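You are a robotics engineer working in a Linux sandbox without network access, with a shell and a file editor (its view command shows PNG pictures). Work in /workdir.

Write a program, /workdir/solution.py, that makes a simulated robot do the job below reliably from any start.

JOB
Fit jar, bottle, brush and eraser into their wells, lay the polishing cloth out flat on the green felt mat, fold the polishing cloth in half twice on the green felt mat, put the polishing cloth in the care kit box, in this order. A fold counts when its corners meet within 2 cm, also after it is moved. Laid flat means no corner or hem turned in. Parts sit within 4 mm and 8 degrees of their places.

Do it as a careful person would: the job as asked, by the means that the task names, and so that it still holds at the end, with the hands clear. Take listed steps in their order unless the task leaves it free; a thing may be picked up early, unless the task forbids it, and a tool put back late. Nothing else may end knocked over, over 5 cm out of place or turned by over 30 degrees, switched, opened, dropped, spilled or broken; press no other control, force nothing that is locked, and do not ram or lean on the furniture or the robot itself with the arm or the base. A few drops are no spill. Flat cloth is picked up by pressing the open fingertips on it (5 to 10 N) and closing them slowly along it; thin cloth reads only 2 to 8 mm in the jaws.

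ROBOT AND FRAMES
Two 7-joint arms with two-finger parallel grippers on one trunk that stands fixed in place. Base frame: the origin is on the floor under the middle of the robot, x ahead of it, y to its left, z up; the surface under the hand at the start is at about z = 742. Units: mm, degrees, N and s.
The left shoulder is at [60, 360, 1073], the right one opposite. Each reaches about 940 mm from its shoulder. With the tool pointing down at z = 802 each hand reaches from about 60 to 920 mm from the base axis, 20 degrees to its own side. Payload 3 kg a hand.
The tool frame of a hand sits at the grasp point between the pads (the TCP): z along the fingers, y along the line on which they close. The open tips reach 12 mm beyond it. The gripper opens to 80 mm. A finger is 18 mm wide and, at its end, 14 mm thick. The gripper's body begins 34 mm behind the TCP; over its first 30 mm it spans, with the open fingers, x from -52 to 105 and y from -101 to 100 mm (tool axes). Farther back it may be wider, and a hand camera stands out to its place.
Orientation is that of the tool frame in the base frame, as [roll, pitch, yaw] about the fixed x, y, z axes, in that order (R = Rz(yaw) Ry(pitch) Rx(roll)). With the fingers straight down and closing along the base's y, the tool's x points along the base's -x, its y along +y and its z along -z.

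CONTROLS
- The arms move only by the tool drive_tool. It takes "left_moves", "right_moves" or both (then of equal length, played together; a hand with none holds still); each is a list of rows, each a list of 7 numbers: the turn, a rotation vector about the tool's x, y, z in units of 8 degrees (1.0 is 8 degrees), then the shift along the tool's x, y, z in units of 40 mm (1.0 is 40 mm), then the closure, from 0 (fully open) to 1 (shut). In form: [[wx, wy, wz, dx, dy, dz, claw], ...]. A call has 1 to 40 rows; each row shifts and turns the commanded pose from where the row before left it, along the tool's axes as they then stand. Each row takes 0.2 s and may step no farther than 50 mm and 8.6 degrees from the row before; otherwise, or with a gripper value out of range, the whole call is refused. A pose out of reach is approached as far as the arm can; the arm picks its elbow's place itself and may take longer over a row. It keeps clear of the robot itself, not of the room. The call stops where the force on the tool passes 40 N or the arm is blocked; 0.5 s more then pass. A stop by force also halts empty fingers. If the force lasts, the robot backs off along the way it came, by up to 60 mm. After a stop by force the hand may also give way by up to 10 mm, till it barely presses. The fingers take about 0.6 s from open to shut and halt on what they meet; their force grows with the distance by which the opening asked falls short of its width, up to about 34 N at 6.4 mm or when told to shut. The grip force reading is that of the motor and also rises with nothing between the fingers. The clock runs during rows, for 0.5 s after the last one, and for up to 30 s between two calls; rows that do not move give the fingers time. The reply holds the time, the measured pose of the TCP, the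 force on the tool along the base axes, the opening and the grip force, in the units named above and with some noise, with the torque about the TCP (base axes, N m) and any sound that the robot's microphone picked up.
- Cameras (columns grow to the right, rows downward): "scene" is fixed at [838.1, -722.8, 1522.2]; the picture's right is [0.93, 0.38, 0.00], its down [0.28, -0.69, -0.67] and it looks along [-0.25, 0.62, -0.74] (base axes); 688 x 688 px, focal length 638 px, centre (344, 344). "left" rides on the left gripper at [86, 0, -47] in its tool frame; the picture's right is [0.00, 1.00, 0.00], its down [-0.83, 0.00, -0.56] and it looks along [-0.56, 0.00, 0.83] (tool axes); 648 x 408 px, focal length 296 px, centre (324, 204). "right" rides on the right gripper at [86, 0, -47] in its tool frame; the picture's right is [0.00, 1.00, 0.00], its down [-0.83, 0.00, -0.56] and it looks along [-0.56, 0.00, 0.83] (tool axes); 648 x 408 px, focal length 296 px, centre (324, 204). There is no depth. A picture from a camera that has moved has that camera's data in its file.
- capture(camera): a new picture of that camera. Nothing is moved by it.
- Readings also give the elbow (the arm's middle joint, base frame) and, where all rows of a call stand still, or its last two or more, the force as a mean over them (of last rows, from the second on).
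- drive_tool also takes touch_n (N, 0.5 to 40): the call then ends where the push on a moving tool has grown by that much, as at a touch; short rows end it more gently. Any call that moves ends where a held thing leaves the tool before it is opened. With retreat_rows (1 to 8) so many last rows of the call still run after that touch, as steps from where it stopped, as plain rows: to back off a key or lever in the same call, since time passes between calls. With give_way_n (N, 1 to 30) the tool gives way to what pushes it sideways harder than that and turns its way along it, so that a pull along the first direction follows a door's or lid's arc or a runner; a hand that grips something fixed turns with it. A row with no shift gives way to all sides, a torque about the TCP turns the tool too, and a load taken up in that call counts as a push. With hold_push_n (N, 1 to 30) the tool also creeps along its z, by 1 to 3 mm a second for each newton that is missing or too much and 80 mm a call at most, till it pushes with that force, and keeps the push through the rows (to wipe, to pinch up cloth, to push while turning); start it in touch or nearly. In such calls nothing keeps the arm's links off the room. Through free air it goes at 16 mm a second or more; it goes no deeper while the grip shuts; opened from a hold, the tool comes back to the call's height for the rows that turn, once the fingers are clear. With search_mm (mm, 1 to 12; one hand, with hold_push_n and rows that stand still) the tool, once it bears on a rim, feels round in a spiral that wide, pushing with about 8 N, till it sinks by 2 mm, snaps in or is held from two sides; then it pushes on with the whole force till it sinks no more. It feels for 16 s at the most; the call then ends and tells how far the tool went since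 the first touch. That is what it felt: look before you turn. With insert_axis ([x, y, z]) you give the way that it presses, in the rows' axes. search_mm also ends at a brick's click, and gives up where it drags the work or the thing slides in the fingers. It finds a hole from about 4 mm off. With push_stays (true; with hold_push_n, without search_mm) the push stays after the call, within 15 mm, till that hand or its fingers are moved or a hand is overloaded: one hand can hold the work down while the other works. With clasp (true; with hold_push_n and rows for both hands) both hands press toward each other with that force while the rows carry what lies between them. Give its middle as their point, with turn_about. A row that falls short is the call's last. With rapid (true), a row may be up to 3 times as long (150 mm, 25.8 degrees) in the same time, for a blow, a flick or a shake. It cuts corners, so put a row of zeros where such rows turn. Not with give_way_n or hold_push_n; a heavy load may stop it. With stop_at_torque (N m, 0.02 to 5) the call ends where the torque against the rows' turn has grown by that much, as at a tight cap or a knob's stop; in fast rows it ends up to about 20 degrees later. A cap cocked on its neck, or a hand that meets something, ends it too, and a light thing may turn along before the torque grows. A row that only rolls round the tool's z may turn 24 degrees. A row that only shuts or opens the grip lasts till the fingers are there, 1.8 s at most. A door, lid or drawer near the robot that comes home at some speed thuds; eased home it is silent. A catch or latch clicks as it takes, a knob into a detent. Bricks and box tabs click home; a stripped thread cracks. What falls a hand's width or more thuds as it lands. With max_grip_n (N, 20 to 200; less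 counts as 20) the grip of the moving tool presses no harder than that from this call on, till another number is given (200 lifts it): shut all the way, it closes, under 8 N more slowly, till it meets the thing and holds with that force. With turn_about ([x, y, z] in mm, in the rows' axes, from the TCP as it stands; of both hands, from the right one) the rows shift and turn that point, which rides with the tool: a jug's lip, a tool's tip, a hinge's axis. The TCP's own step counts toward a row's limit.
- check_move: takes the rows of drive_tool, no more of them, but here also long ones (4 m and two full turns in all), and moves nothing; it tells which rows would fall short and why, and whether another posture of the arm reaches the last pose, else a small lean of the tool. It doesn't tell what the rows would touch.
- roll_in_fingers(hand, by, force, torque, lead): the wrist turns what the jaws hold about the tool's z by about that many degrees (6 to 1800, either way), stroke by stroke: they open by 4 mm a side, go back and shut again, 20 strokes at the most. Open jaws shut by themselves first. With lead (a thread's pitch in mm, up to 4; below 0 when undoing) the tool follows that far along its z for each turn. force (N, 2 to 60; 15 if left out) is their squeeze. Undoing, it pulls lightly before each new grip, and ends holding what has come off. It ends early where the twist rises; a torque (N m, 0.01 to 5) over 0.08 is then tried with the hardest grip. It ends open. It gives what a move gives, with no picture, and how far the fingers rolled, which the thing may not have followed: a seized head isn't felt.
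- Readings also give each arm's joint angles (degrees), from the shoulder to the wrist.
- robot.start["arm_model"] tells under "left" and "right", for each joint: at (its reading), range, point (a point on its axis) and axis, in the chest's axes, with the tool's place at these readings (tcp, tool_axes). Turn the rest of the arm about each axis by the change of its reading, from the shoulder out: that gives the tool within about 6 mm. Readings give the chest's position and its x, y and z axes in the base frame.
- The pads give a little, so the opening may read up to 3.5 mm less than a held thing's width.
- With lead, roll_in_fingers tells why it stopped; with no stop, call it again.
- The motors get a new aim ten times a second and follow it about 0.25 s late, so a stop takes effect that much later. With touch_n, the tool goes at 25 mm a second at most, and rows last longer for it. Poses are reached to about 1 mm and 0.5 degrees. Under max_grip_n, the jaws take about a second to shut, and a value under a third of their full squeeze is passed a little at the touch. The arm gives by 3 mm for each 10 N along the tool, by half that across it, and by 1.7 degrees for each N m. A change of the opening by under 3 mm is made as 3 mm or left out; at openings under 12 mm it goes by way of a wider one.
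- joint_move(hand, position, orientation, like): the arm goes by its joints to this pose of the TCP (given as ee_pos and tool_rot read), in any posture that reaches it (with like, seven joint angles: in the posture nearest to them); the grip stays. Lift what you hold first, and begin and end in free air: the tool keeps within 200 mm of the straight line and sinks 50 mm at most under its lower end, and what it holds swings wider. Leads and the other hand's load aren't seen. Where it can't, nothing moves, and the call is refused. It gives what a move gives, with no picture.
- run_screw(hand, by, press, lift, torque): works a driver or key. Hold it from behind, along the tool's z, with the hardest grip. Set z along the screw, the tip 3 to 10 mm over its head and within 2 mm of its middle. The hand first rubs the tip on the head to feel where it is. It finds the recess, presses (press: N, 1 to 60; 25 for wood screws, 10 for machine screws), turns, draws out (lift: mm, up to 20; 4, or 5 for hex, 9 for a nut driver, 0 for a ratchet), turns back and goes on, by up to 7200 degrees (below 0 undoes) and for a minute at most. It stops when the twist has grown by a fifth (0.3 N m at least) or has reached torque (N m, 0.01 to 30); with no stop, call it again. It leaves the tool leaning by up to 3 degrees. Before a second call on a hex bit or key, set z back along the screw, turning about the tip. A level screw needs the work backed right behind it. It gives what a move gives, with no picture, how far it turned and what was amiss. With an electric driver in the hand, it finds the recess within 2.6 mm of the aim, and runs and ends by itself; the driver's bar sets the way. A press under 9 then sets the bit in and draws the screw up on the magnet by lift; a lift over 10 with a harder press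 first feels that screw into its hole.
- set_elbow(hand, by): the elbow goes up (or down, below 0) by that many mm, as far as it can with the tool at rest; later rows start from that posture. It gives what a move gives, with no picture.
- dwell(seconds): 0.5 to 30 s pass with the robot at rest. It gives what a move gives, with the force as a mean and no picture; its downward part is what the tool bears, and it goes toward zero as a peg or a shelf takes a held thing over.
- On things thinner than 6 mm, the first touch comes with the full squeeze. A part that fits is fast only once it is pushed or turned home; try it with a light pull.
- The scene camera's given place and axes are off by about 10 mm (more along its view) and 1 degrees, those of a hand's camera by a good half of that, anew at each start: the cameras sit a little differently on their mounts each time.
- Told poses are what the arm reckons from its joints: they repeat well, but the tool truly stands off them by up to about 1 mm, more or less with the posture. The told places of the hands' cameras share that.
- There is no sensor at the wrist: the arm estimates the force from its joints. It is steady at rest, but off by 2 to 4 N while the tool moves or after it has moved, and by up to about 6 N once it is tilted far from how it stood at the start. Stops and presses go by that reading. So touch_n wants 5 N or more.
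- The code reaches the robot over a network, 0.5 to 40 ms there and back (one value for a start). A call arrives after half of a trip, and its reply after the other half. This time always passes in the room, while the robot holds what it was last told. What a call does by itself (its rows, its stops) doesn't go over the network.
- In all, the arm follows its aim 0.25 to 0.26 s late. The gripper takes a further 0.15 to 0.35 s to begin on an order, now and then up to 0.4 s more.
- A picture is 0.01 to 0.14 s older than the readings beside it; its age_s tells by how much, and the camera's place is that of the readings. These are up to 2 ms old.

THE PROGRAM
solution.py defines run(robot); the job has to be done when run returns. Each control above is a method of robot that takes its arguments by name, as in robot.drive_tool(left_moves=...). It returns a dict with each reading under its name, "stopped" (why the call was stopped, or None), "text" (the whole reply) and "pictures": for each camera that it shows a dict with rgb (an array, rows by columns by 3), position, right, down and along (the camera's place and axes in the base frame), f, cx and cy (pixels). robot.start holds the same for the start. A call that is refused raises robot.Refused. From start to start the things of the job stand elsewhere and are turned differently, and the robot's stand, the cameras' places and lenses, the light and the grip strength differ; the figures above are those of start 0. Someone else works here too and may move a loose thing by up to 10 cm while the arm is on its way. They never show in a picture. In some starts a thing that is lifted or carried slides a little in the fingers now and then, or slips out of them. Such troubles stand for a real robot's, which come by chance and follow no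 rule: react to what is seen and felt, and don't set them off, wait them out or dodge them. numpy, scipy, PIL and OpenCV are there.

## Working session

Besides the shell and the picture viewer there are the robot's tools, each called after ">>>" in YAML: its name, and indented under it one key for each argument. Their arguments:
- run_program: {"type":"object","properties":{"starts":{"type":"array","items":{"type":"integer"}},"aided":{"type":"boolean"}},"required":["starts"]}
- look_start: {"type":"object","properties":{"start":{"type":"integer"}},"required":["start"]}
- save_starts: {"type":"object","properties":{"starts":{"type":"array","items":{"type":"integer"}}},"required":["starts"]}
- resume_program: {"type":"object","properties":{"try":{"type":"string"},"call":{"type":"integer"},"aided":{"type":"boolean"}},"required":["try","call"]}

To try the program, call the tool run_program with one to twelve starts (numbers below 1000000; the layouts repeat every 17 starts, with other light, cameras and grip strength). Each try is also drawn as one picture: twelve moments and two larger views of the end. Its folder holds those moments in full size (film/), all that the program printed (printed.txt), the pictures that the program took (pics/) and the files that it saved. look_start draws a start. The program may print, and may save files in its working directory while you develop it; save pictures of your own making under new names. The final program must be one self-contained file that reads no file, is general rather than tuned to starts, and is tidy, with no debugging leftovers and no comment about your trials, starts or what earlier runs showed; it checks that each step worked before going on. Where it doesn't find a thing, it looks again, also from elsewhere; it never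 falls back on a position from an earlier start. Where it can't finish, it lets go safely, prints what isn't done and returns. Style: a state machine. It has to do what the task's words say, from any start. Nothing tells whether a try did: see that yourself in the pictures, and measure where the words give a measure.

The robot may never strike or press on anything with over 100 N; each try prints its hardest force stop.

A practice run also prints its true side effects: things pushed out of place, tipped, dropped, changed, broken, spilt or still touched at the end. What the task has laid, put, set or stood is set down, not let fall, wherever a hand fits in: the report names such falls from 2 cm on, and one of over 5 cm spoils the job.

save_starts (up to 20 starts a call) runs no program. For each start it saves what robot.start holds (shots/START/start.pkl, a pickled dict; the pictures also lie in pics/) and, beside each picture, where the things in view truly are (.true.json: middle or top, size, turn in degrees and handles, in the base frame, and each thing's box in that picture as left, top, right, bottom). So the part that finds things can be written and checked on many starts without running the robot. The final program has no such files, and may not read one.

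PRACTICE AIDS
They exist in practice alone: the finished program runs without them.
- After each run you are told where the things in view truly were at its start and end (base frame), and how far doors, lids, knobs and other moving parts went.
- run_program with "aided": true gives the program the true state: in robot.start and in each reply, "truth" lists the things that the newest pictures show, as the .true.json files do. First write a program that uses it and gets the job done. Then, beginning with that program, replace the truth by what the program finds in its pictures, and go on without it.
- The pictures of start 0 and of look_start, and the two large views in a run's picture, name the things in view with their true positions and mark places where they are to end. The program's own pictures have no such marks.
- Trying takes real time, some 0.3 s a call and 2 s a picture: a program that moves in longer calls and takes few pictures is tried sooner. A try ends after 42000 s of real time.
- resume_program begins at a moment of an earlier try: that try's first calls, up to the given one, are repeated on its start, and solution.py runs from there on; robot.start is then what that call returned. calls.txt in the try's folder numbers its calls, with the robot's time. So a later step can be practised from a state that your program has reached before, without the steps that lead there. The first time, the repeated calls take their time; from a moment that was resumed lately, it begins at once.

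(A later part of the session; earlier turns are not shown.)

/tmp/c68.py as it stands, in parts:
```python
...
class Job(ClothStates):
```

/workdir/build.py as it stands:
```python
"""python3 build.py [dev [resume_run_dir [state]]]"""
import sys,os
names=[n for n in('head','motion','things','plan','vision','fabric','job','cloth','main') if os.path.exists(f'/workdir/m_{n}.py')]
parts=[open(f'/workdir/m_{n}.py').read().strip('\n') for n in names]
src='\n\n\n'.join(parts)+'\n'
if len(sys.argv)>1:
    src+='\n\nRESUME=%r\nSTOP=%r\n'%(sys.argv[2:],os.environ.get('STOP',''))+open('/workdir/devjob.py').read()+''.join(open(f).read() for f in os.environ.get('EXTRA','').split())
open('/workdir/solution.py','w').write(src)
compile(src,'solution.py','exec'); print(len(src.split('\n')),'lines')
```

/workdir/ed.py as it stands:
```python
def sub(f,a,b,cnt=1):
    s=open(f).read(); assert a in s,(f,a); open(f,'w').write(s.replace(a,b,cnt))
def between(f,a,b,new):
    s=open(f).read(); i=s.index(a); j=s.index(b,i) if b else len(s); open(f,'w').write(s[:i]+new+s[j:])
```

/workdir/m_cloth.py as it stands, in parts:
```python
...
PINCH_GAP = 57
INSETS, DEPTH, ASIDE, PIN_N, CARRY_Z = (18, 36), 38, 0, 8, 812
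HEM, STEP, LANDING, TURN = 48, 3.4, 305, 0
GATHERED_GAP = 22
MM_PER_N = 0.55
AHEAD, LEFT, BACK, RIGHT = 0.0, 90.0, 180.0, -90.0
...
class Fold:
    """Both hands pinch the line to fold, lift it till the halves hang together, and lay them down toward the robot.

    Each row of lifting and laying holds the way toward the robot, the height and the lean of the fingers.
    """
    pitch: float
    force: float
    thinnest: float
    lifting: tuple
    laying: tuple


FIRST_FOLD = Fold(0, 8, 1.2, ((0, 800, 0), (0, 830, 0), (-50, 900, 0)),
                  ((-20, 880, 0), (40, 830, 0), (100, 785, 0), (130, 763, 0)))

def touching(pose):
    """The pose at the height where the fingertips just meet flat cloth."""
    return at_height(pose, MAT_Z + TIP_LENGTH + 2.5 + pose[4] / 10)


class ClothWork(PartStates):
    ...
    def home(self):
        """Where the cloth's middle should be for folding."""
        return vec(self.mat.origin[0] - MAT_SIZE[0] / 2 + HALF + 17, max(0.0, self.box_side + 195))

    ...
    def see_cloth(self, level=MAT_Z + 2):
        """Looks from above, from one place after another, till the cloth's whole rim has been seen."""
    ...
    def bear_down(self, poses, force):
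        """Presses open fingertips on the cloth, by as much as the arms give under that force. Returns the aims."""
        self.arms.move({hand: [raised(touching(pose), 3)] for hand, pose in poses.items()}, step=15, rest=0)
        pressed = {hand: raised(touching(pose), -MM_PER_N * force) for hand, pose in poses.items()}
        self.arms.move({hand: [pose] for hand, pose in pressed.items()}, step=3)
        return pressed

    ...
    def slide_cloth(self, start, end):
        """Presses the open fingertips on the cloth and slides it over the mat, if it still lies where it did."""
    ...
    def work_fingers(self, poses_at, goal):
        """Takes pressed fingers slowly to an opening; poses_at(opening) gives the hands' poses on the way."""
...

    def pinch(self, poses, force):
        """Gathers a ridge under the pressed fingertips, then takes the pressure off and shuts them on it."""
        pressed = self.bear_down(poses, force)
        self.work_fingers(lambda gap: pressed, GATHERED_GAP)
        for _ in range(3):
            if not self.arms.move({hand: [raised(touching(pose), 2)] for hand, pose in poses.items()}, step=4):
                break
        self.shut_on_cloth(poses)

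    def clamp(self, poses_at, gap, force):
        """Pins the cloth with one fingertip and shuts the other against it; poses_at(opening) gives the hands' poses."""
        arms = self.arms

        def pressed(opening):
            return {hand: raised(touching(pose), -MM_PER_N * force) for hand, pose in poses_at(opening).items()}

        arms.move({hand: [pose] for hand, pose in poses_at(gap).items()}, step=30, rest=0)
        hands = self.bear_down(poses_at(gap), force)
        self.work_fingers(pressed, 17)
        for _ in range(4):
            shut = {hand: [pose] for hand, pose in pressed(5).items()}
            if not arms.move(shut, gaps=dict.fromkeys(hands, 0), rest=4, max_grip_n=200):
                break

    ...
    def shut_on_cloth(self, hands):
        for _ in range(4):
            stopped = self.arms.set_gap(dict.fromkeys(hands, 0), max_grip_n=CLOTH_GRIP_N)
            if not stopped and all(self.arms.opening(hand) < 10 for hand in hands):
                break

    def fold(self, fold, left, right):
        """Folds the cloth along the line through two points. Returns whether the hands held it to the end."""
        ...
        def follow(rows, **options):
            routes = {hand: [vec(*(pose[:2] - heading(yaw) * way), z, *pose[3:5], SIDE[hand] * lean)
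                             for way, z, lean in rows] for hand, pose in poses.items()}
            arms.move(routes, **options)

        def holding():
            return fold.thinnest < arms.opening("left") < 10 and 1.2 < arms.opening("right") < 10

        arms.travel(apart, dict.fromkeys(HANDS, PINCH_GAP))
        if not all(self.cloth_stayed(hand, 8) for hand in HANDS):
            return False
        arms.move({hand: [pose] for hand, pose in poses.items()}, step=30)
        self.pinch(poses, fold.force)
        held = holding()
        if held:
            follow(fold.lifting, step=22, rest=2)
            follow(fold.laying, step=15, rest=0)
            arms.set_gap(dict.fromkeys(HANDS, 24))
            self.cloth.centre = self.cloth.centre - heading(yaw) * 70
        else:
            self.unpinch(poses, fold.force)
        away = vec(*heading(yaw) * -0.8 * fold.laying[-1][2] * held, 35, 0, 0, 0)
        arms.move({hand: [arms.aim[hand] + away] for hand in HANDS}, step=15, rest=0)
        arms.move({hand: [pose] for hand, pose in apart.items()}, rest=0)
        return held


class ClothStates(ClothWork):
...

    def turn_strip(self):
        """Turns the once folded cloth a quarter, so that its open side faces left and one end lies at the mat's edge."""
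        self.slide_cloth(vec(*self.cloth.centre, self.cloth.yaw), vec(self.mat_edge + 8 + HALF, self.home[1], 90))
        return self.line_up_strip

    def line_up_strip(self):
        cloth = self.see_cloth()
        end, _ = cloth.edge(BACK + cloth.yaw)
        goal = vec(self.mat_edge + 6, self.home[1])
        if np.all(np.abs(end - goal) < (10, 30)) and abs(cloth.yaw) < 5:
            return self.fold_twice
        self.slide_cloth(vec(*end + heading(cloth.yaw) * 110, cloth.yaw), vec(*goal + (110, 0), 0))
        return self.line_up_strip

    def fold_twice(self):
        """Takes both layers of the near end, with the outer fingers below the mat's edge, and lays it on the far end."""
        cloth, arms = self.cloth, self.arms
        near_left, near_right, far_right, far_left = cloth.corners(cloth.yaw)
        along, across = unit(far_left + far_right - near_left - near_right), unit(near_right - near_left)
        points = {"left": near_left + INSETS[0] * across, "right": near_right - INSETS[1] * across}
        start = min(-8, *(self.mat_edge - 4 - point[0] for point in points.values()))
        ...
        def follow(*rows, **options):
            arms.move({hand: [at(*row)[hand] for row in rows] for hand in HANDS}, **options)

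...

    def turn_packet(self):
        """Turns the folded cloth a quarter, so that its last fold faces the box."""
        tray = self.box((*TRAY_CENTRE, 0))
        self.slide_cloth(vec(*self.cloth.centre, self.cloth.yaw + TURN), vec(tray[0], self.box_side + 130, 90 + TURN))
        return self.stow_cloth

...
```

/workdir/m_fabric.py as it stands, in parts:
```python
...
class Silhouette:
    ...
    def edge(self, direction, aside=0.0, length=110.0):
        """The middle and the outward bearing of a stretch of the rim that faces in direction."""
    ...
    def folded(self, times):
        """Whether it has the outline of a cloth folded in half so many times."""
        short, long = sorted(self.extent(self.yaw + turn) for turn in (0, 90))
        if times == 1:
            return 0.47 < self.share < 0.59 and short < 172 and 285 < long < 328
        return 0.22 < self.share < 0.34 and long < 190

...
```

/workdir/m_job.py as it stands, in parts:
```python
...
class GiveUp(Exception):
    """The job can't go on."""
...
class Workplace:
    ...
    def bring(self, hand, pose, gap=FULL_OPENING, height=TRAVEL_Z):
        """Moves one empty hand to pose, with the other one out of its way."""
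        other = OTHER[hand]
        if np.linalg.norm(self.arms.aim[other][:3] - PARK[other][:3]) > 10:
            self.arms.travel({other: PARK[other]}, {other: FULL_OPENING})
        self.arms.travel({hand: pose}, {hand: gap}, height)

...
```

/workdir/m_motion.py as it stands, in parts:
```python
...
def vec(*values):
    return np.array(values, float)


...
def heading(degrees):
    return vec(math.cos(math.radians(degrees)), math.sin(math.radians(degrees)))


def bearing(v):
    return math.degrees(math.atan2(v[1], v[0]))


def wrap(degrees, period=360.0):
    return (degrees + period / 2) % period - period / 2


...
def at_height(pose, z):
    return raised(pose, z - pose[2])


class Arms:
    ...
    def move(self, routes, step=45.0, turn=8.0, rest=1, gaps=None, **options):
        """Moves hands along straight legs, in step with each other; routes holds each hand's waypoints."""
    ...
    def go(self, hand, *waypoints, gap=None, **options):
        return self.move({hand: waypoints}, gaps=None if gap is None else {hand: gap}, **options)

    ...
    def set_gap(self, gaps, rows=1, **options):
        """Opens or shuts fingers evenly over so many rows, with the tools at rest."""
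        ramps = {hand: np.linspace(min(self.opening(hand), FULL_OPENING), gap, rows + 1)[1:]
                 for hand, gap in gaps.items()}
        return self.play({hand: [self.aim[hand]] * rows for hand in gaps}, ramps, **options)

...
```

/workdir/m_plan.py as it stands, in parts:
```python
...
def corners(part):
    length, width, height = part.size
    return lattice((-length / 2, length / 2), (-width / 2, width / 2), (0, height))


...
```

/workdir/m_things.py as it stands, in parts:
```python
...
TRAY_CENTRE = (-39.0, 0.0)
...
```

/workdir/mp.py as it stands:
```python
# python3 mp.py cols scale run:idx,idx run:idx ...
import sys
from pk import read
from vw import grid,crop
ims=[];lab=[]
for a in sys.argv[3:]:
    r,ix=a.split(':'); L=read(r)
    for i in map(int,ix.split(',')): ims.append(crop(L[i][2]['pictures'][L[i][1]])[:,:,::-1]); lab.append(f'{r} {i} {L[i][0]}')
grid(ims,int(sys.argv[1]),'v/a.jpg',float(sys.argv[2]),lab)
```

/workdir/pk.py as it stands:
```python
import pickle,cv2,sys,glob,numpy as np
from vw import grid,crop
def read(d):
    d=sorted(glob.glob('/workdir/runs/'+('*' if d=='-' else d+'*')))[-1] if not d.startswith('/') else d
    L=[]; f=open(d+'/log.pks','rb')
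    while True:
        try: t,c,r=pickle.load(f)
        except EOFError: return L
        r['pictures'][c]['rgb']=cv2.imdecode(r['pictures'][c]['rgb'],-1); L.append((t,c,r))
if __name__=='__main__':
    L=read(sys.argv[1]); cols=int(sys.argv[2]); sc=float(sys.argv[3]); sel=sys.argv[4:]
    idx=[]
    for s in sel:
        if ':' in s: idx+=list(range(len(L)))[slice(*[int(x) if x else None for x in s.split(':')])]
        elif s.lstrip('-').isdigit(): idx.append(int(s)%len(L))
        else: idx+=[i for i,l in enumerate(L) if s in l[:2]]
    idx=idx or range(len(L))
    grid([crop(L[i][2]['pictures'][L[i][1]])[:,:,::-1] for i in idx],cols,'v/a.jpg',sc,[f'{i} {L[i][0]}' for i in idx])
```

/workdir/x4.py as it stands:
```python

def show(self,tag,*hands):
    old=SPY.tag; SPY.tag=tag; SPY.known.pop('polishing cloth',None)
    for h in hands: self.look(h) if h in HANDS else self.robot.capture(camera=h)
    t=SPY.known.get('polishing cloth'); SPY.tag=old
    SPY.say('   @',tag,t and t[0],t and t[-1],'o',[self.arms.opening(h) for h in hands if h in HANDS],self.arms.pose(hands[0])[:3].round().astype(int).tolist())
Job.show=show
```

```bash
cd /workdir && cp m_cloth.py old_cloth3.txt && cat > /tmp/e.py <<'EOF'
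from ed import sub,between
F='/workdir/m_cloth.py'
between(F,'    def turn_strip(self):','    def turn_packet(self):','''    def turn_strip(self):
        """Turns the once folded cloth a quarter, so that its open side faces left and its middle lies on the mat's edge."""
        self.slide_cloth(vec(*self.cloth.centre, self.cloth.yaw), vec(self.mat_edge + ONTO_MAT, self.home[1], 90))
        return self.fold_twice

    def fold_twice(self):
        cloth = self.see_cloth()
        near, _, _, far = cloth.corners(cloth.yaw)
        middle, inward = (near + far) / 2, heading(bearing(far - near) - 90)
        left, right = middle + INSET * inward, middle + (INSET + 97) * inward
        if max(abs(point[0] - self.mat_edge - ONTO_MAT) for point in (left, right)) > 6:
            self.slide_cloth(vec(*middle + 75 * inward, bearing(far - near)), vec(self.mat_edge + ONTO_MAT, self.home[1], 0))
            return self.fold_twice
        if not self.fold(SECOND_FOLD, left, right):
            return self.fold_twice
        if not self.see_cloth().folded(2):
            raise GiveUp("the second fold is not neat")
        return self.turn_packet

''')
between(F,'    def pinch(self, poses, force):','    def clamp(self','''    def pinch(self, poses, force, step=0.0):
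        """Gathers a ridge under the pressed fingertips, then takes the pressure off and shuts them on it.

        step is by how much the nearer fingertip stands lower.
        """
        def poses_at(gap, lift):
            lean = math.degrees(step / (gap + 14))
            return {hand: touching(pose) + vec(0, 0, lift - step / 2, 0, 0, -lean * heading(pose[3])[1])
                    for hand, pose in poses.items()}

        self.bear_down(poses_at(PINCH_GAP, 0), force + step / 2 / MM_PER_N)
        self.work_fingers(lambda gap: poses_at(gap, -MM_PER_N * force), GATHERED_GAP)
        self.show("gathered", *poses)
        for _ in range(3):
            if not self.arms.move({hand: [pose] for hand, pose in poses_at(GATHERED_GAP, 2).items()}, step=4):
                break
        self.shut_on_cloth(poses)
        self.show("shut", *poses)

''')
sub(F,"self.pinch(poses, fold.force)","self.pinch(poses, fold.force, fold.step)")
sub(F,"    force: float\n","    force: float\n    step: float\n")
sub(F,"FIRST_FOLD = Fold(0, 8, 1.2,","FIRST_FOLD = Fold(0, 8, 0, 1.2,")
sub(F,"\n\n\ndef touching",'''
SECOND_FOLD = Fold(20, 12, 2, 2.95, ((0, 800, 0), (0, 860, 0), (-45, 898, 0), (-265, 906, 10)),
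                   ((-255, 885, 12), (-195, 877, 24), (-135, 855, 38), (-85, 832, 47), (-35, 811, 50)))


def touching''')
sub(F,"self.cloth.centre = self.cloth.centre - heading(yaw) * 70","self.cloth.centre = self.cloth.centre - heading(yaw) * (fold.laying[-1][0] - 60)")
sub(F,"HEM, STEP, LANDING, TURN = 48, 3.4, 305, 0","INSET, ONTO_MAT, TURN = 15, 7, 0")
sub(F,"            follow(fold.lifting, step=22, rest=2)\n","            follow(fold.lifting, step=22, rest=2)\n            self.show('hanging', 'left')\n")
EOF
python3 /tmp/e.py
cat > x3.py <<'EOF'
import dataclasses
N=int(os.getcwd().split('start')[-1])%12
SECOND_FOLD=dataclasses.replace(SECOND_FOLD,force=(10,20)[N%2]); WAY='ABC'[N//2%3]
print('VARIANT F',SECOND_FOLD.force,'WAY',WAY)
def turn_packet(self):
    c=self.cloth
    if WAY=='A':
        crest,_=c.edge(BACK+c.yaw)
        self.slide_cloth(vec(*crest+heading(c.yaw)*75,c.yaw+90),vec(self.mat_edge+7-63+75,self.home[1],90))
    else:
        tip=c.corners(c.yaw)[3]; x=self.mat_edge+(6 if WAY=='B' else 7-50)
        self.slide_cloth(vec(*tip-heading(c.yaw+45)*100,c.yaw),vec(x+100,self.home[1],135))
    return self.stow_cloth
def spread_fingers(self,at,gap):
    arms=self.arms
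    arms.set_gap({'right':16})
    self.show('loosed','right')
    arms.go('right',at(16,758.5),step=3)
    self.work_fingers(lambda g:{'right':at(g,758.5)},gap)
    self.show('spread','right')
    arms.go('right',at(gap,850),step=20)
def stow_cloth(self):
    c,arms=self.see_cloth(),self.arms; centre=self.box((*TRAY_CENTRE,0))[:2]
    if WAY=='A':
        crest,facing=c.edge(BACK+c.yaw,-15); p=crest-heading(facing)*63
        first=vec(*p,790,wrap(facing-90),0,-0.3); print('step off',p[0]-self.mat_edge)
        self.bring('right',first,PINCH_GAP); self.pinch({'right':first},15,2)
        def at(x,z,lean=0): return vec(*self.box((TRAY_CENTRE[0]-11+x,15,0))[:2],z,self.box.yaw+90,0,-lean)
        arms.go('right',at_height(first,850),step=15,rest=2); self.show('hanging','right','scene')
        arms.go('right',at(45,850),step=20,rest=2); self.show('over','right','scene')
        arms.go('right',at(45,825),at(0,795,-15),step=10); self.show('landing','right')
        arms.go('right',at(0,768),step=8); self.show('laid','right')
        spread_fingers(self,lambda g,z:at(0,z),PINCH_GAP)
    else:
        tip=c.rim[np.argmin(c.rim[:,0])].astype(float); print('tip off',tip[0]-self.mat_edge,'yaw',c.yaw)
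        def on(x,z,lean=0): return vec(x,tip[1],z,90,0,-lean)
        if WAY=='B':
            x0=min(tip[0]-8,self.mat_edge-4); gap=min(80,tip[0]+48-x0)
            def open_by(g): return {'right':on(x0+g/2,790,math.degrees(5/(max(g,16)+14)))}
            self.bring('right',open_by(gap)['right'],gap); self.clamp(open_by,gap,10); self.show('shut','right'); P=x0
        else:
            P=tip[0]+50; first=on(P,790,-0.3)
            self.bring('right',first,PINCH_GAP); self.pinch({'right':first},15,2)
        arms.go('right',on(P,790,5),on(P+50,880),on(P+110,945),step=18,rest=2); self.show('hanging','right','scene')
        def at(s,z,lean=0): return vec(*centre+heading(self.box.yaw+135)*s,z,self.box.yaw+45,0,-lean)
        arms.go('right',at(-115,945),step=22,rest=3); self.show('over','right','scene')
        arms.go('right',at(-110,905),at(-60,875,15),at(10,825,20),step=12); self.show('landing','right','scene')
        if WAY=='B':
            arms.go('right',at(58,780,12),at(62,766,4),step=10); self.show('laid','right')
            spread_fingers(self,lambda g,z:at(58+g/2,z,3),48)
        else:
            arms.go('right',at(58,795,0),at(52,768,-15),at(50,766,0),step=8); self.show('laid','right')
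            spread_fingers(self,lambda g,z:at(50,z),PINCH_GAP)
    self.cloth.centre=centre
    return self.check_all
Job.turn_packet=turn_packet; Job.stow_cloth=stow_cloth
EOF
EXTRA="x4.py x3.py" python3 build.py dev; python3 dry.py 074_start93 turn_strip fold_twice:turn_strip:90,557,28 | cut -c1-200 | tail -28; for k in 0 2 4; do sed -i "s/dry_start[0-9]*/dry_start$k/g" dry.py; python3 dry.py 074_start93 turn_packet stow_cloth:turn_packet:$([ $k = 0 ] && echo 5,570,28 || echo 140,640,28) | cut -c1-200 | grep -v "^    " | awk '{print $1,$2,$3,$4,$5,$6,$7,$8,$9,$10,$12,$14}' | tr '\n' ';' ; echo; done
```

```text
1818 lines
VARIANT F 20 WAY C
== turn_strip [646.7  30.4] -0.584625244140625
1 1 r [584, 23, 1031, 18, -10, 0] o80 reach 84 body 239
2 5 r [647, 30, 890, -1, 0, 0] o80 reach 89 body 156
3 2 r [647, 30, 802, -1, 0, 0] o80 reach 86 body 94
4 3 r [647, 30, 760, -1, 0, 0] o80 reach 80 body 52
5 4 r [647, 30, 753, -1, 0, 0] o80 reach 79 body 45
6 19 r [556, 28, 753, 90, 0, 0] o80 reach 83 body 45
7 2 r [556, 28, 803, 90, 0, 0] o80 reach 157 body 70
-> <bound method ClothStates.fold_twice of <solution.Job object at 0x7fc4559af8c0>>
== fold_twice [557.  28.] -0.584625244140625
8 1 l [430, 421, 1002, 0, 0, 0] o80 reach 229 body 294 r [584, 23, 1031, 18, -10, 0] o80 reach 84 body 239
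9 13 l [555, 137, 890, -90, 20, -1] o57 reach 237 body 144 r [554, -60, 890, 90, 20, 1] o57 reach 101 body 118
10 5 l [555, 87, 787, -90, 20, -1] o57 reach 245 body 41 r [554, -10, 787, 90, 20, 1] o57 reach 212 body 41
11 2 l [555, 87, 762, -90, 20, 1] o57 reach 243 body 15 r [554, -10, 762, 90, 20, -1] o57 reach 210 body 15
12 6 l [555, 87, 746, -90, 20, 1] o57 reach 239 body 0 r [554, -10, 746, 90, 20, -1] o57 reach 206 body 0
13 7 l [555, 87, 746, -90, 20, 3] o22 reach 239 body -0 r [554, -10, 746, 90, 20, -3] o22 reach 206 body -0
    ('gathered', 'left', 'right')
14 5 l [555, 87, 760, -90, 20, 3] o22 reach 244 body 3 r [554, -10, 760, 90, 20, -3] o22 reach 210 body 3
15 1 l [555, 87, 760, -90, 20, 3] o4 reach 247 body 13 r [554, -10, 760, 90, 20, -3] o4 reach 213 body 13
    ('shut', 'left', 'right')
16 21 l [820, 86, 906, -90, 20, 10] o4 reach 39 body 33 r [819, -11, 906, 90, 20, -10] o4 reach 15 body 33
    ('hanging', 'left')
17 20 l [590, 87, 811, -90, 20, 50] o4 reach 46 body 9 r [589, -10, 811, 90, 20, -50] o4 reach 22 body 9
18 1 l [590, 87, 811, -90, 20, 50] o24 reach 273 body 9 r [589, -10, 811, 90, 20, -50] o24 reach 244 body 9
19 4 l [550, 87, 846, -90, 20, 50] o24 reach 274 body 18 r [549, -10, 846, 90, 20, -50] o24 reach 255 body 18
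20 7 l [555, 137, 890, -90, 20, -1] o24 reach 244 body 62 r [554, -60, 890, 90, 20, 1] o24 reach 247 body 62
GiveUp the second fold is not neat
VARIANT F 10 WAY A       ;== turn_packet [632.4 1.3] -5.042449951171875       ;1 1 r [584, 10, 1031, 17, -10, 0] o80 91 230;2 10 r [625, 2, 890, 85, 0, 0] o80 95 156;3 2 r [625, 2, 802, 85, 0, 0] o80 120 68;4 3 r [625, 2, 760, 85, 0, 0] o80 114 52;5 4 r [625, 2, 753, 85, 0, 0] o80 113 45;6 3 r [568, 28, 753, 90, 0, 0] o80 123 45;7 2 r [568, 28, 803, 90, 0, 0] o80 148 70;-> <bound method stow_cloth of <solution.Job object at 0x7f5a26daf8c0>>   ;== stow_cloth [570. 28.] -0.042449951171875       ;step off -0.30265842279686694         ;8 1 r [584, 10, 1031, 17, -10, 0] o80 91 230;9 11 r [549, 48, 890, 94, 0, 0] o57 98 156;10 4 r [549, 48, 790, 94, 0, 0] o57 153 81;11 3 r [549, 48, 760, 94, 0, -2] o57 152 48;12 6 r [549, 48, 747, 94, 0, -2] o57 150 36;13 7 r [549, 48, 747, 94, 0, -3] o22 150 33;14 4 r [549, 48, 758, 94, 0, -3] o22 154 36;15 1 r [549, 48, 758, 94, 0, -3] o4 156 43;16 9 r [549, 48, 850, 94, 0, 0] o4 157 57;17 19 r [699, -255, 850, 90, 0, 0] o4 147 42;18 10 r [654, -255, 795, 90, 0, 15] o4 133 3;19 5 r [654, -255, 768, 90, 0, 0] o4 146 21;20 1 r [654, -255, 768, 90, 0, 0] o16 182 33;21 5 r [654, -255, 758, 90, 0, 0] o16 180 24;22 8 r [654, -255, 758, 90, 0, 0] o57 180 24;23 6 r [654, -255, 850, 90, 0, 0] o57 184 33;-> <bound method ClothStates.check_all of <solution.Job object at 0x7f5a1ba60410>>   ;
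VARIANT F 10 WAY B       ;== turn_packet [632.4 1.3] -5.042449951171875       ;1 1 r [584, 10, 1031, 17, -10, 0] o80 91 230;2 5 r [646, 5, 890, -5, 0, 0] o80 99 156;3 2 r [646, 5, 802, -5, 0, 0] o80 100 68;4 3 r [646, 5, 760, -5, 0, 0] o80 94 52;5 4 r [646, 5, 753, -5, 0, 0] o80 93 45;6 29 r [655, 28, 753, 135, 0, 0] o80 74 45;7 2 r [655, 28, 803, 135, 0, 0] o80 78 70;-> <bound method stow_cloth of <solution.Job object at 0x7f35abfb38c0>>   ;== stow_cloth [640. 28.] 44.95756149291992       ;tip off -22.030899099419116 yaw 44.95756149291992       ;8 1 r [584, 10, 1031, 17, -10, 0] o80 91 230;9 11 r [547, 34, 890, 90, 0, -4] o56 99 154;10 4 r [547, 34, 790, 90, 0, -4] o56 172 75;11 1 r [547, 34, 790, 90, 0, -4] o56 172 75;12 3 r [547, 34, 760, 90, 0, -4] o56 167 44;13 4 r [547, 34, 751, 90, 0, -4] o56 165 36;14 8 r [528, 34, 751, 90, 0, -9] o17 168 26;15 5 r [522, 34, 751, 90, 0, -10] o4 196 26;16 16 r [629, 34, 945, 90, 0, 0] o4 97 42;17 22 r [746, -352, 945, 45, 0, 0] o4 103 137;18 18 r [658, -263, 825, 45, 0, -20] o4 105 54;19 10 r [621, -226, 766, 45, 0, -4] o4 214 24;20 1 r [621, -226, 766, 45, 0, -4] o16 214 25;21 4 r [618, -224, 758, 45, 0, -3] o16 213 19;22 6 r [607, -212, 758, 45, 0, -3] o48 214 20;23 6 r [607, -212, 850, 45, 0, -3] o48 224 37;-> <bound method ClothStates.check_all of <solution.Job object at 0x7f35a0d60410>>   ;
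VARIANT F 10 WAY C       ;== turn_packet [632.4 1.3] -5.042449951171875       ;1 1 r [584, 10, 1031, 17, -10, 0] o80 91 230;2 5 r [646, 5, 890, -5, 0, 0] o80 99 156;3 2 r [646, 5, 802, -5, 0, 0] o80 100 68;4 3 r [646, 5, 760, -5, 0, 0] o80 94 52;5 4 r [646, 5, 753, -5, 0, 0] o80 93 45;6 29 r [606, 28, 753, 135, 0, 0] o80 94 45;7 2 r [606, 28, 803, 135, 0, 0] o80 118 70;-> <bound method stow_cloth of <solution.Job object at 0x7fdfa99af8c0>>   ;== stow_cloth [640. 28.] 44.95756149291992       ;tip off -22.030899099419116 yaw 44.95756149291992       ;8 1 r [584, 10, 1031, 17, -10, 0] o80 91 230;9 11 r [577, 34, 890, 90, 0, 0] o57 97 156;10 4 r [577, 34, 790, 90, 0, 0] o57 138 81;11 3 r [577, 34, 760, 90, 0, -1] o57 137 49;12 6 r [577, 34, 747, 90, 0, -1] o57 135 37;13 7 r [577, 34, 747, 90, 0, -3] o22 135 34;14 4 r [577, 34, 758, 90, 0, -3] o22 139 38;15 1 r [577, 34, 758, 90, 0, -3] o4 141 44;16 15 r [687, 34, 945, 90, 0, 0] o4 48 59;17 21 r [746, -352, 945, 45, 0, 0] o4 57 137;18 18 r [658, -263, 825, 45, 0, -20] o4 105 54;19 15 r [629, -235, 766, 45, 0, 0] o4 173 27;20 1 r [629, -235, 766, 45, 0, 0] o16 201 32;21 4 r [629, -235, 758, 45, 0, 0] o16 200 24;22 8 r [629, -235, 758, 45, 0, 0] o57 200 24;23 6 r [629, -235, 850, 45, 0, 0] o57 203 43;-> <bound method ClothStates.check_all of <solution.Job object at 0x7fdf9e760410>>   ;
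```

```bash
cd /workdir && grep -m1 -A22 "== fold_once" runs/079_start107/trace.txt | cut -c1-250; grep -n "^==\|truth care kit box \[[56][0-9][0-9], -[0-9]*, 746" runs/079_start107/trace.txt | head -40 | cut -c1-80 | tr '\n' ';'
```

```text
== fold_once  (after call 303)
#304 t=399.3 real 2 n=1   | l [662.2, 143.1, 1029.6] [179.9, -20.3, 169.9] F[0.7, -0.2, 1.3] o80.0 g0 | r [428.9, -438.8, 1000.8] [-179.7, 0.1, 179.8] F[0.1, 0.1, -0.5] o79.8 g0
#305 t=402.4 real 6 n=12   | l [678.1, 295.4, 890.1] [179.9, 0.1, 86.6] F[0.5, 0.6, -0.4] o57.1 g0 | r [657.2, -40.9, 890.0] [179.8, 0.1, -93.2] F[-0.3, 0.3, 0.4] o57.1 g0
#306 pic 81 left fold_once
     truth care kit box [570, -182, 746]
     truth care kit box [609, -177, 755]
#307 t=403.1 real 2 n=1   | r [657.7, -40.6, 889.6] [179.9, 0.1, -93.3] F[-0.6, 1.1, 1.2] o57.1 g0
#308 t=406.0 real 7 n=12   | r [430.0, -439.6, 1001.6] [180.0, -0.2, 179.9] F[-0.1, 0.3, 0.1] o80.0 g0
#309 t=406.7 real 2 n=1   | l [677.5, 295.4, 890.0] [179.9, 0.1, 86.6] F[-0.3, 0.5, -1.3] o57.1 g0
#310 t=409.6 real 7 n=12   | l [657.1, 119.6, 1030.5] [179.9, -20.2, 169.0] F[-0.3, 0.9, -0.3] o80.0 g0
#311 pic 82 left fold_once
     truth care kit box [570, -182, 746]
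     truth care kit box [609, -177, 755]
   > cloth share 1.039 yaw -0.4 [671. 124.] [[528, 281], [506, -24], [810, -29], [825, 278]] [306, 304, 307, 297, 419, 439] TRUE ([300, 302, 307, 293, 415, 434], (0.99, 751.0))
   cpu 0.2
== study_cloth  (after call 311)
#312 t=410.5 real 2 n=1   | l [657.3, 119.7, 1030.4] [180.0, -20.2, 168.9] F[-0.3, 0.9, -0.3] o80.0 g0
#313 t=411.4 real 2 n=2   | l [656.6, 118.8, 1029.4] [180.0, -20.2, 168.9] F[0.5, 2.4, -1.5] o80.0 g0
#314 pic 83 left study_cloth
     truth care kit box [570, -182, 746]
     truth care kit box [609, -177, 755]
   > cloth share 1.035 yaw -3.8 [671. 124.] [[528, 281], [507, -25], [810, -28], [825, 278]] [307, 303, 306, 297, 418, 439] TRUE ([300, 302, 307, 293, 415, 434], (0.99, 751.0))
   cpu 0.1
1:== survey jar (after call 0);11:     truth care kit box [616, -270, 746];14:     truth care kit box [616, -270, 746];19:     truth care kit box [616, -270, 746];22:     truth care kit box [616, -270, 746];27:     truth care kit box [616, -270, 746];30:     truth care kit box [616, -270, 746];35:     truth care kit box [616, -270, 746];41:     truth care kit box [616, -270, 746];46:     truth care kit box [616, -270, 746];51:     truth care kit box [616, -270, 746];54:== choose_part jar (after call 20);56:== take_part jar (after call 20);62:     truth care kit box [616, -270, 746];67:     truth care kit box [616, -270, 746];74:== let_go jar (after call 31);78:     truth care kit box [616, -270, 746];81:== choose_part jar (after call 33);83:== inspect_part jar (after call 33);89:     truth care kit box [616, -270, 746];94:     truth care kit box [616, -270, 746];99:     truth care kit box [616, -270, 746];102:== choose_part jar (after call 44);104:== search_part jar (after call 44);110:     truth care kit box [616, -270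, 746];113:== choose_part jar (after call 49);115:== take_part jar (after call 49);119:     truth care kit box [616, -270, 746];121:== choose_part jar (after call 52);123:== inspect_part jar (after call 52);133:     truth care kit box [616, -270, 746];138:     truth care kit box [616, -270, 746];141:== choose_part jar (after call 63);143:== search_part jar (after call 63);149:     truth care kit box [616, -270, 746];152:== choose_part jar (after call 68);154:== take_part jar (after call 68);158:     truth care kit box [616, -270, 746];160:== choose_part jar (after call 71);162:== inspect_part jar (after call 71);
```

```bash
cd /workdir && grep "^==\|truth \(care kit box \[[56][0-9][0-9], -[0-9]*, 746\|shoe\|sole\|suede\|polish b\)" runs/079_start107/trace.txt | uniq | awk '!(/care kit/ && seen[$0]++)' | grep -v choose_part | sed 's/after call //; s/     truth //; s/care kit box/box/' | head -75 | tr '\n' ';' | cut -c1-2600; echo; sed -n '56,73p' runs/079_start107/trace.txt | grep -v "care kit" | cut -c1-170; python3 mp.py 3 0.7 079_start107:$(grep -o "pic [0-9]* [a-z]* take_part" runs/079_start107/trace.txt | head -3 | awk '{print $2}' | tr '\n' ',')80,81,82
```

```text
== survey jar (0);shoe cream jar [588, 87, 763];sole wash bottle [768, -9, 788];polish brush [497, -53, 760];suede eraser [638, 172, 758];box [616, -270, 746];== take_part jar (20);shoe cream jar [578, 27, 764];== let_go jar (31);shoe cream jar [571, -12, 763];== inspect_part jar (33);== search_part jar (44);== take_part jar (49);== inspect_part jar (52);== search_part jar (63);== take_part jar (68);== inspect_part jar (71);== search_part jar (82);== take_part jar (87);== inspect_part jar (92);== search_part jar (103);== take_part jar (108);== inspect_part jar (113);== search_part jar (124);== take_part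 jar (129);== inspect_part jar (134);== take_part jar (143);shoe cream jar [571, -11, 764];== carry_part jar (152);== insert_part jar (153);shoe cream jar [748, -209, 786];== carry_part jar (154);== let_go jar (155);== inspect_part jar (157);shoe cream jar [615, -101, 767];polish brush [496, -50, 760];box [570, -183, 746];== take_part jar (166);box [570, -182, 746];== carry_part jar (175);== insert_part jar (176);shoe cream jar [702, -100, 801];polish brush [496, -49, 760];== let_go jar (181);shoe cream jar [702, -99, 771];== take_part bottle (184);== carry_part bottle (193);== insert_part bottle (194);sole wash bottle [710, -157, 825];== let_go bottle (198);sole wash bottle [709, -157, 796];== take_part brush (201);== carry_part brush (209);== insert_part brush (210);polish brush [734, -221, 797];== insert_part brush (216);sole wash bottle [710, -157, 796];polish brush [734, -221, 789];== insert_part brush (220);polish brush [734, -220, 789];== insert_part brush (227);polish brush [735, -222, 790];== insert_part brush (234);polish brush [735, -219, 790];== let_go brush (238);polish brush [733, -220, 768];== take_part eraser (241);== carry_part eraser (250);== insert_part eraser (251);suede eraser [695, -226, 795];== let_go eraser (259);suede eraser [696, -226, 766];== study_cloth  (262);== smooth_cloth  (267);== study_cloth  (275);

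== take_part jar (after call 20)
#21 t=27.9 real 21 n=1   | l [697.7, 340.8, 960.7] [-179.9, -20.0, -129.9] F[1.8, -0.5, 0.4] o80.0 g0
#22 t=30.0 real 5 n=8   | l [429.8, 419.6, 999.7] [179.9, 0.1, 179.9] F[0.2, -1.7, -0.7] o80.0 g0
#23 t=30.7 real 3 n=1   | r [709.9, -251.2, 900.1] [-179.6, -20.0, -25.3] F[-0.4, 1.4, 0.2] o80.0 g0
#24 t=34.3 real 8 n=15   | r [588.3, 88.3, 890.4] [-179.9, 0.1, -134.9] F[-0.7, 0.4, 0.8] o71.9 g0
#25 pic 10 right take_part
#26 t=35.7 real 4 n=4   | r [588.6, 87.9, 812.2] [-179.9, 0.1, -134.8] F[-0.7, 1.3, -0.1] o71.9 g0
#27 pic 11 right take_part
     truth shoe cream jar [578, 27, 764]
#28 t=36.5 real 2 n=1   | r [587.8, 87.3, 802.0] [-179.9, 0.1, -134.9] F[-1.4, 1.1, 0.9] o71.9 g0
#29 t=38.2 real 5 n=6 {'touch_n': 10}  | r [587.4, 87.4, 777.0] [-179.9, 0.1, -134.9] F[-0.8, 0.8, -0.2] o71.9 g0
#30 t=39.1 real 2 n=2   | r [588.2, 86.5, 776.8] [-179.9, 0.1, -134.9] F[-0.7, 0.7, 0.6] o71.9 g0
#31 t=41.8 real 6 n=1 {'max_grip_n': 30}  | r [588.1, 86.5, 776.8] [-179.9, 0.1, -134.9] F[-0.7, 0.6, 0.6] o0.0 g26
   cpu 0.8
```

View /workdir/v/a.jpg

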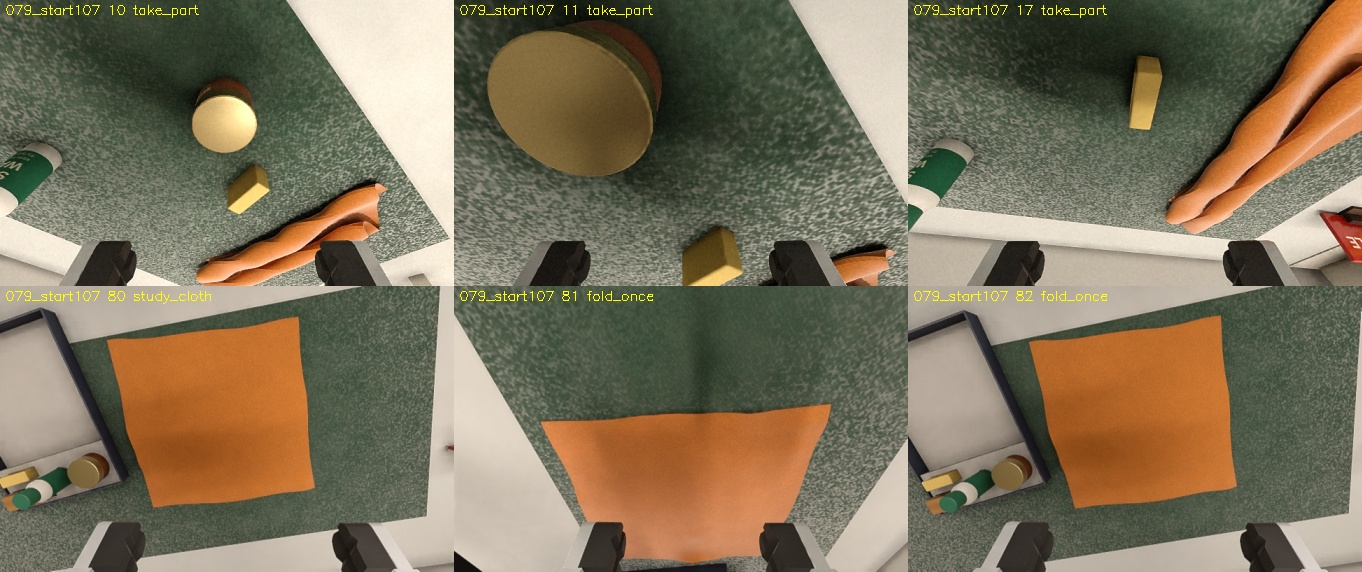

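```bash
cd /workdir && ls && wc -l m_*.py x3.py x4.py devjob.py && cat x3.py
```

```text
__pycache__
at.py
build.py
dev.py
dev_drop.py
devjob.py
dry.py
ed.py
geo.py
lib0.py
lp.py
m_cloth.py
m_fabric.py
m_head.py
m_job.py
m_main.py
m_motion.py
m_plan.py
m_things.py
m_vision.py
mont.py
mp.py
mz.py
old_cloth1.txt
old_cloth2.txt
old_cloth3.txt
pics
pk.py
rect.py
runs
s1.py
s2.py
shots
sm.py
solution.py
sq.py
start0
t1.py
t10.py
t11.py
t12.py
t13.py
t14.py
t15.py
t16.py
t2.py
t3.py
t4.py
t5.py
t6.py
t7.py
t8.py
t9.py
t_plan.py
tf.py
tl.py
tv.py
tv2.py
tv3.py
tv4.py
v
v2.sh
vw.py
x1.py
x2.py
x3.py
x4.py
zm.py
  328 m_cloth.py
   97 m_fabric.py
   13 m_head.py
  350 m_job.py
   21 m_main.py
  181 m_motion.py
  175 m_plan.py
   86 m_things.py
  414 m_vision.py
   56 x3.py
    7 x4.py
   72 devjob.py
 1800 total
import dataclasses
N=int(os.getcwd().split('start')[-1])%12
SECOND_FOLD=dataclasses.replace(SECOND_FOLD,force=(10,20)[N%2]); WAY='ABC'[N//2%3]
print('VARIANT F',SECOND_FOLD.force,'WAY',WAY)
def turn_packet(self):
    c=self.cloth
    if WAY=='A':
        crest,_=c.edge(BACK+c.yaw)
        self.slide_cloth(vec(*crest+heading(c.yaw)*75,c.yaw+90),vec(self.mat_edge+7-63+75,self.home[1],90))
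    else:
        tip=c.corners(c.yaw)[3]; x=self.mat_edge+(6 if WAY=='B' else 7-50)
        self.slide_cloth(vec(*tip-heading(c.yaw+45)*100,c.yaw),vec(x+100,self.home[1],135))
    return self.stow_cloth
def spread_fingers(self,at,gap):
    arms=self.arms
    arms.set_gap({'right':16})
    self.show('loosed','right')
    arms.go('right',at(16,758.5),step=3)
    self.work_fingers(lambda g:{'right':at(g,758.5)},gap)
    self.show('spread','right')
    arms.go('right',at(gap,850),step=20)
def stow_cloth(self):
    c,arms=self.see_cloth(),self.arms; centre=self.box((*TRAY_CENTRE,0))[:2]
    if WAY=='A':
        crest,facing=c.edge(BACK+c.yaw,-15); p=crest-heading(facing)*63
        first=vec(*p,790,wrap(facing-90),0,-0.3); print('step off',p[0]-self.mat_edge)
        self.bring('right',first,PINCH_GAP); self.pinch({'right':first},15,2)
        def at(x,z,lean=0): return vec(*self.box((TRAY_CENTRE[0]-11+x,15,0))[:2],z,self.box.yaw+90,0,-lean)
        arms.go('right',at_height(first,850),step=15,rest=2); self.show('hanging','right','scene')
        arms.go('right',at(45,850),step=20,rest=2); self.show('over','right','scene')
        arms.go('right',at(45,825),at(0,795,-15),step=10); self.show('landing','right')
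        arms.go('right',at(0,768),step=8); self.show('laid','right')
        spread_fingers(self,lambda g,z:at(0,z),PINCH_GAP)
    else:
        tip=c.rim[np.argmin(c.rim[:,0])].astype(float); print('tip off',tip[0]-self.mat_edge,'yaw',c.yaw)
        def on(x,z,lean=0): return vec(x,tip[1],z,90,0,-lean)
        if WAY=='B':
            x0=min(tip[0]-8,self.mat_edge-4); gap=min(80,tip[0]+48-x0)
            def open_by(g): return {'right':on(x0+g/2,790,math.degrees(5/(max(g,16)+14)))}
            self.bring('right',open_by(gap)['right'],gap); self.clamp(open_by,gap,10); self.show('shut','right'); P=x0
        else:
            P=tip[0]+50; first=on(P,790,-0.3)
            self.bring('right',first,PINCH_GAP); self.pinch({'right':first},15,2)
        arms.go('right',on(P,790,5),on(P+50,880),on(P+110,945),step=18,rest=2); self.show('hanging','right','scene')
        def at(s,z,lean=0): return vec(*centre+heading(self.box.yaw+135)*s,z,self.box.yaw+45,0,-lean)
        arms.go('right',at(-115,945),step=22,rest=3); self.show('over','right','scene')
        arms.go('right',at(-110,905),at(-60,875,15),at(10,825,20),step=12); self.show('landing','right','scene')
        if WAY=='B':
            arms.go('right',at(58,780,12),at(62,766,4),step=10); self.show('laid','right')
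            spread_fingers(self,lambda g,z:at(58+g/2,z,3),48)
        else:
            arms.go('right',at(58,795,0),at(52,768,-15),at(50,766,0),step=8); self.show('laid','right')
            spread_fingers(self,lambda g,z:at(50,z),PINCH_GAP)
    self.cloth.centre=centre
    return self.check_all
Job.turn_packet=turn_packet; Job.stow_cloth=stow_cloth
```

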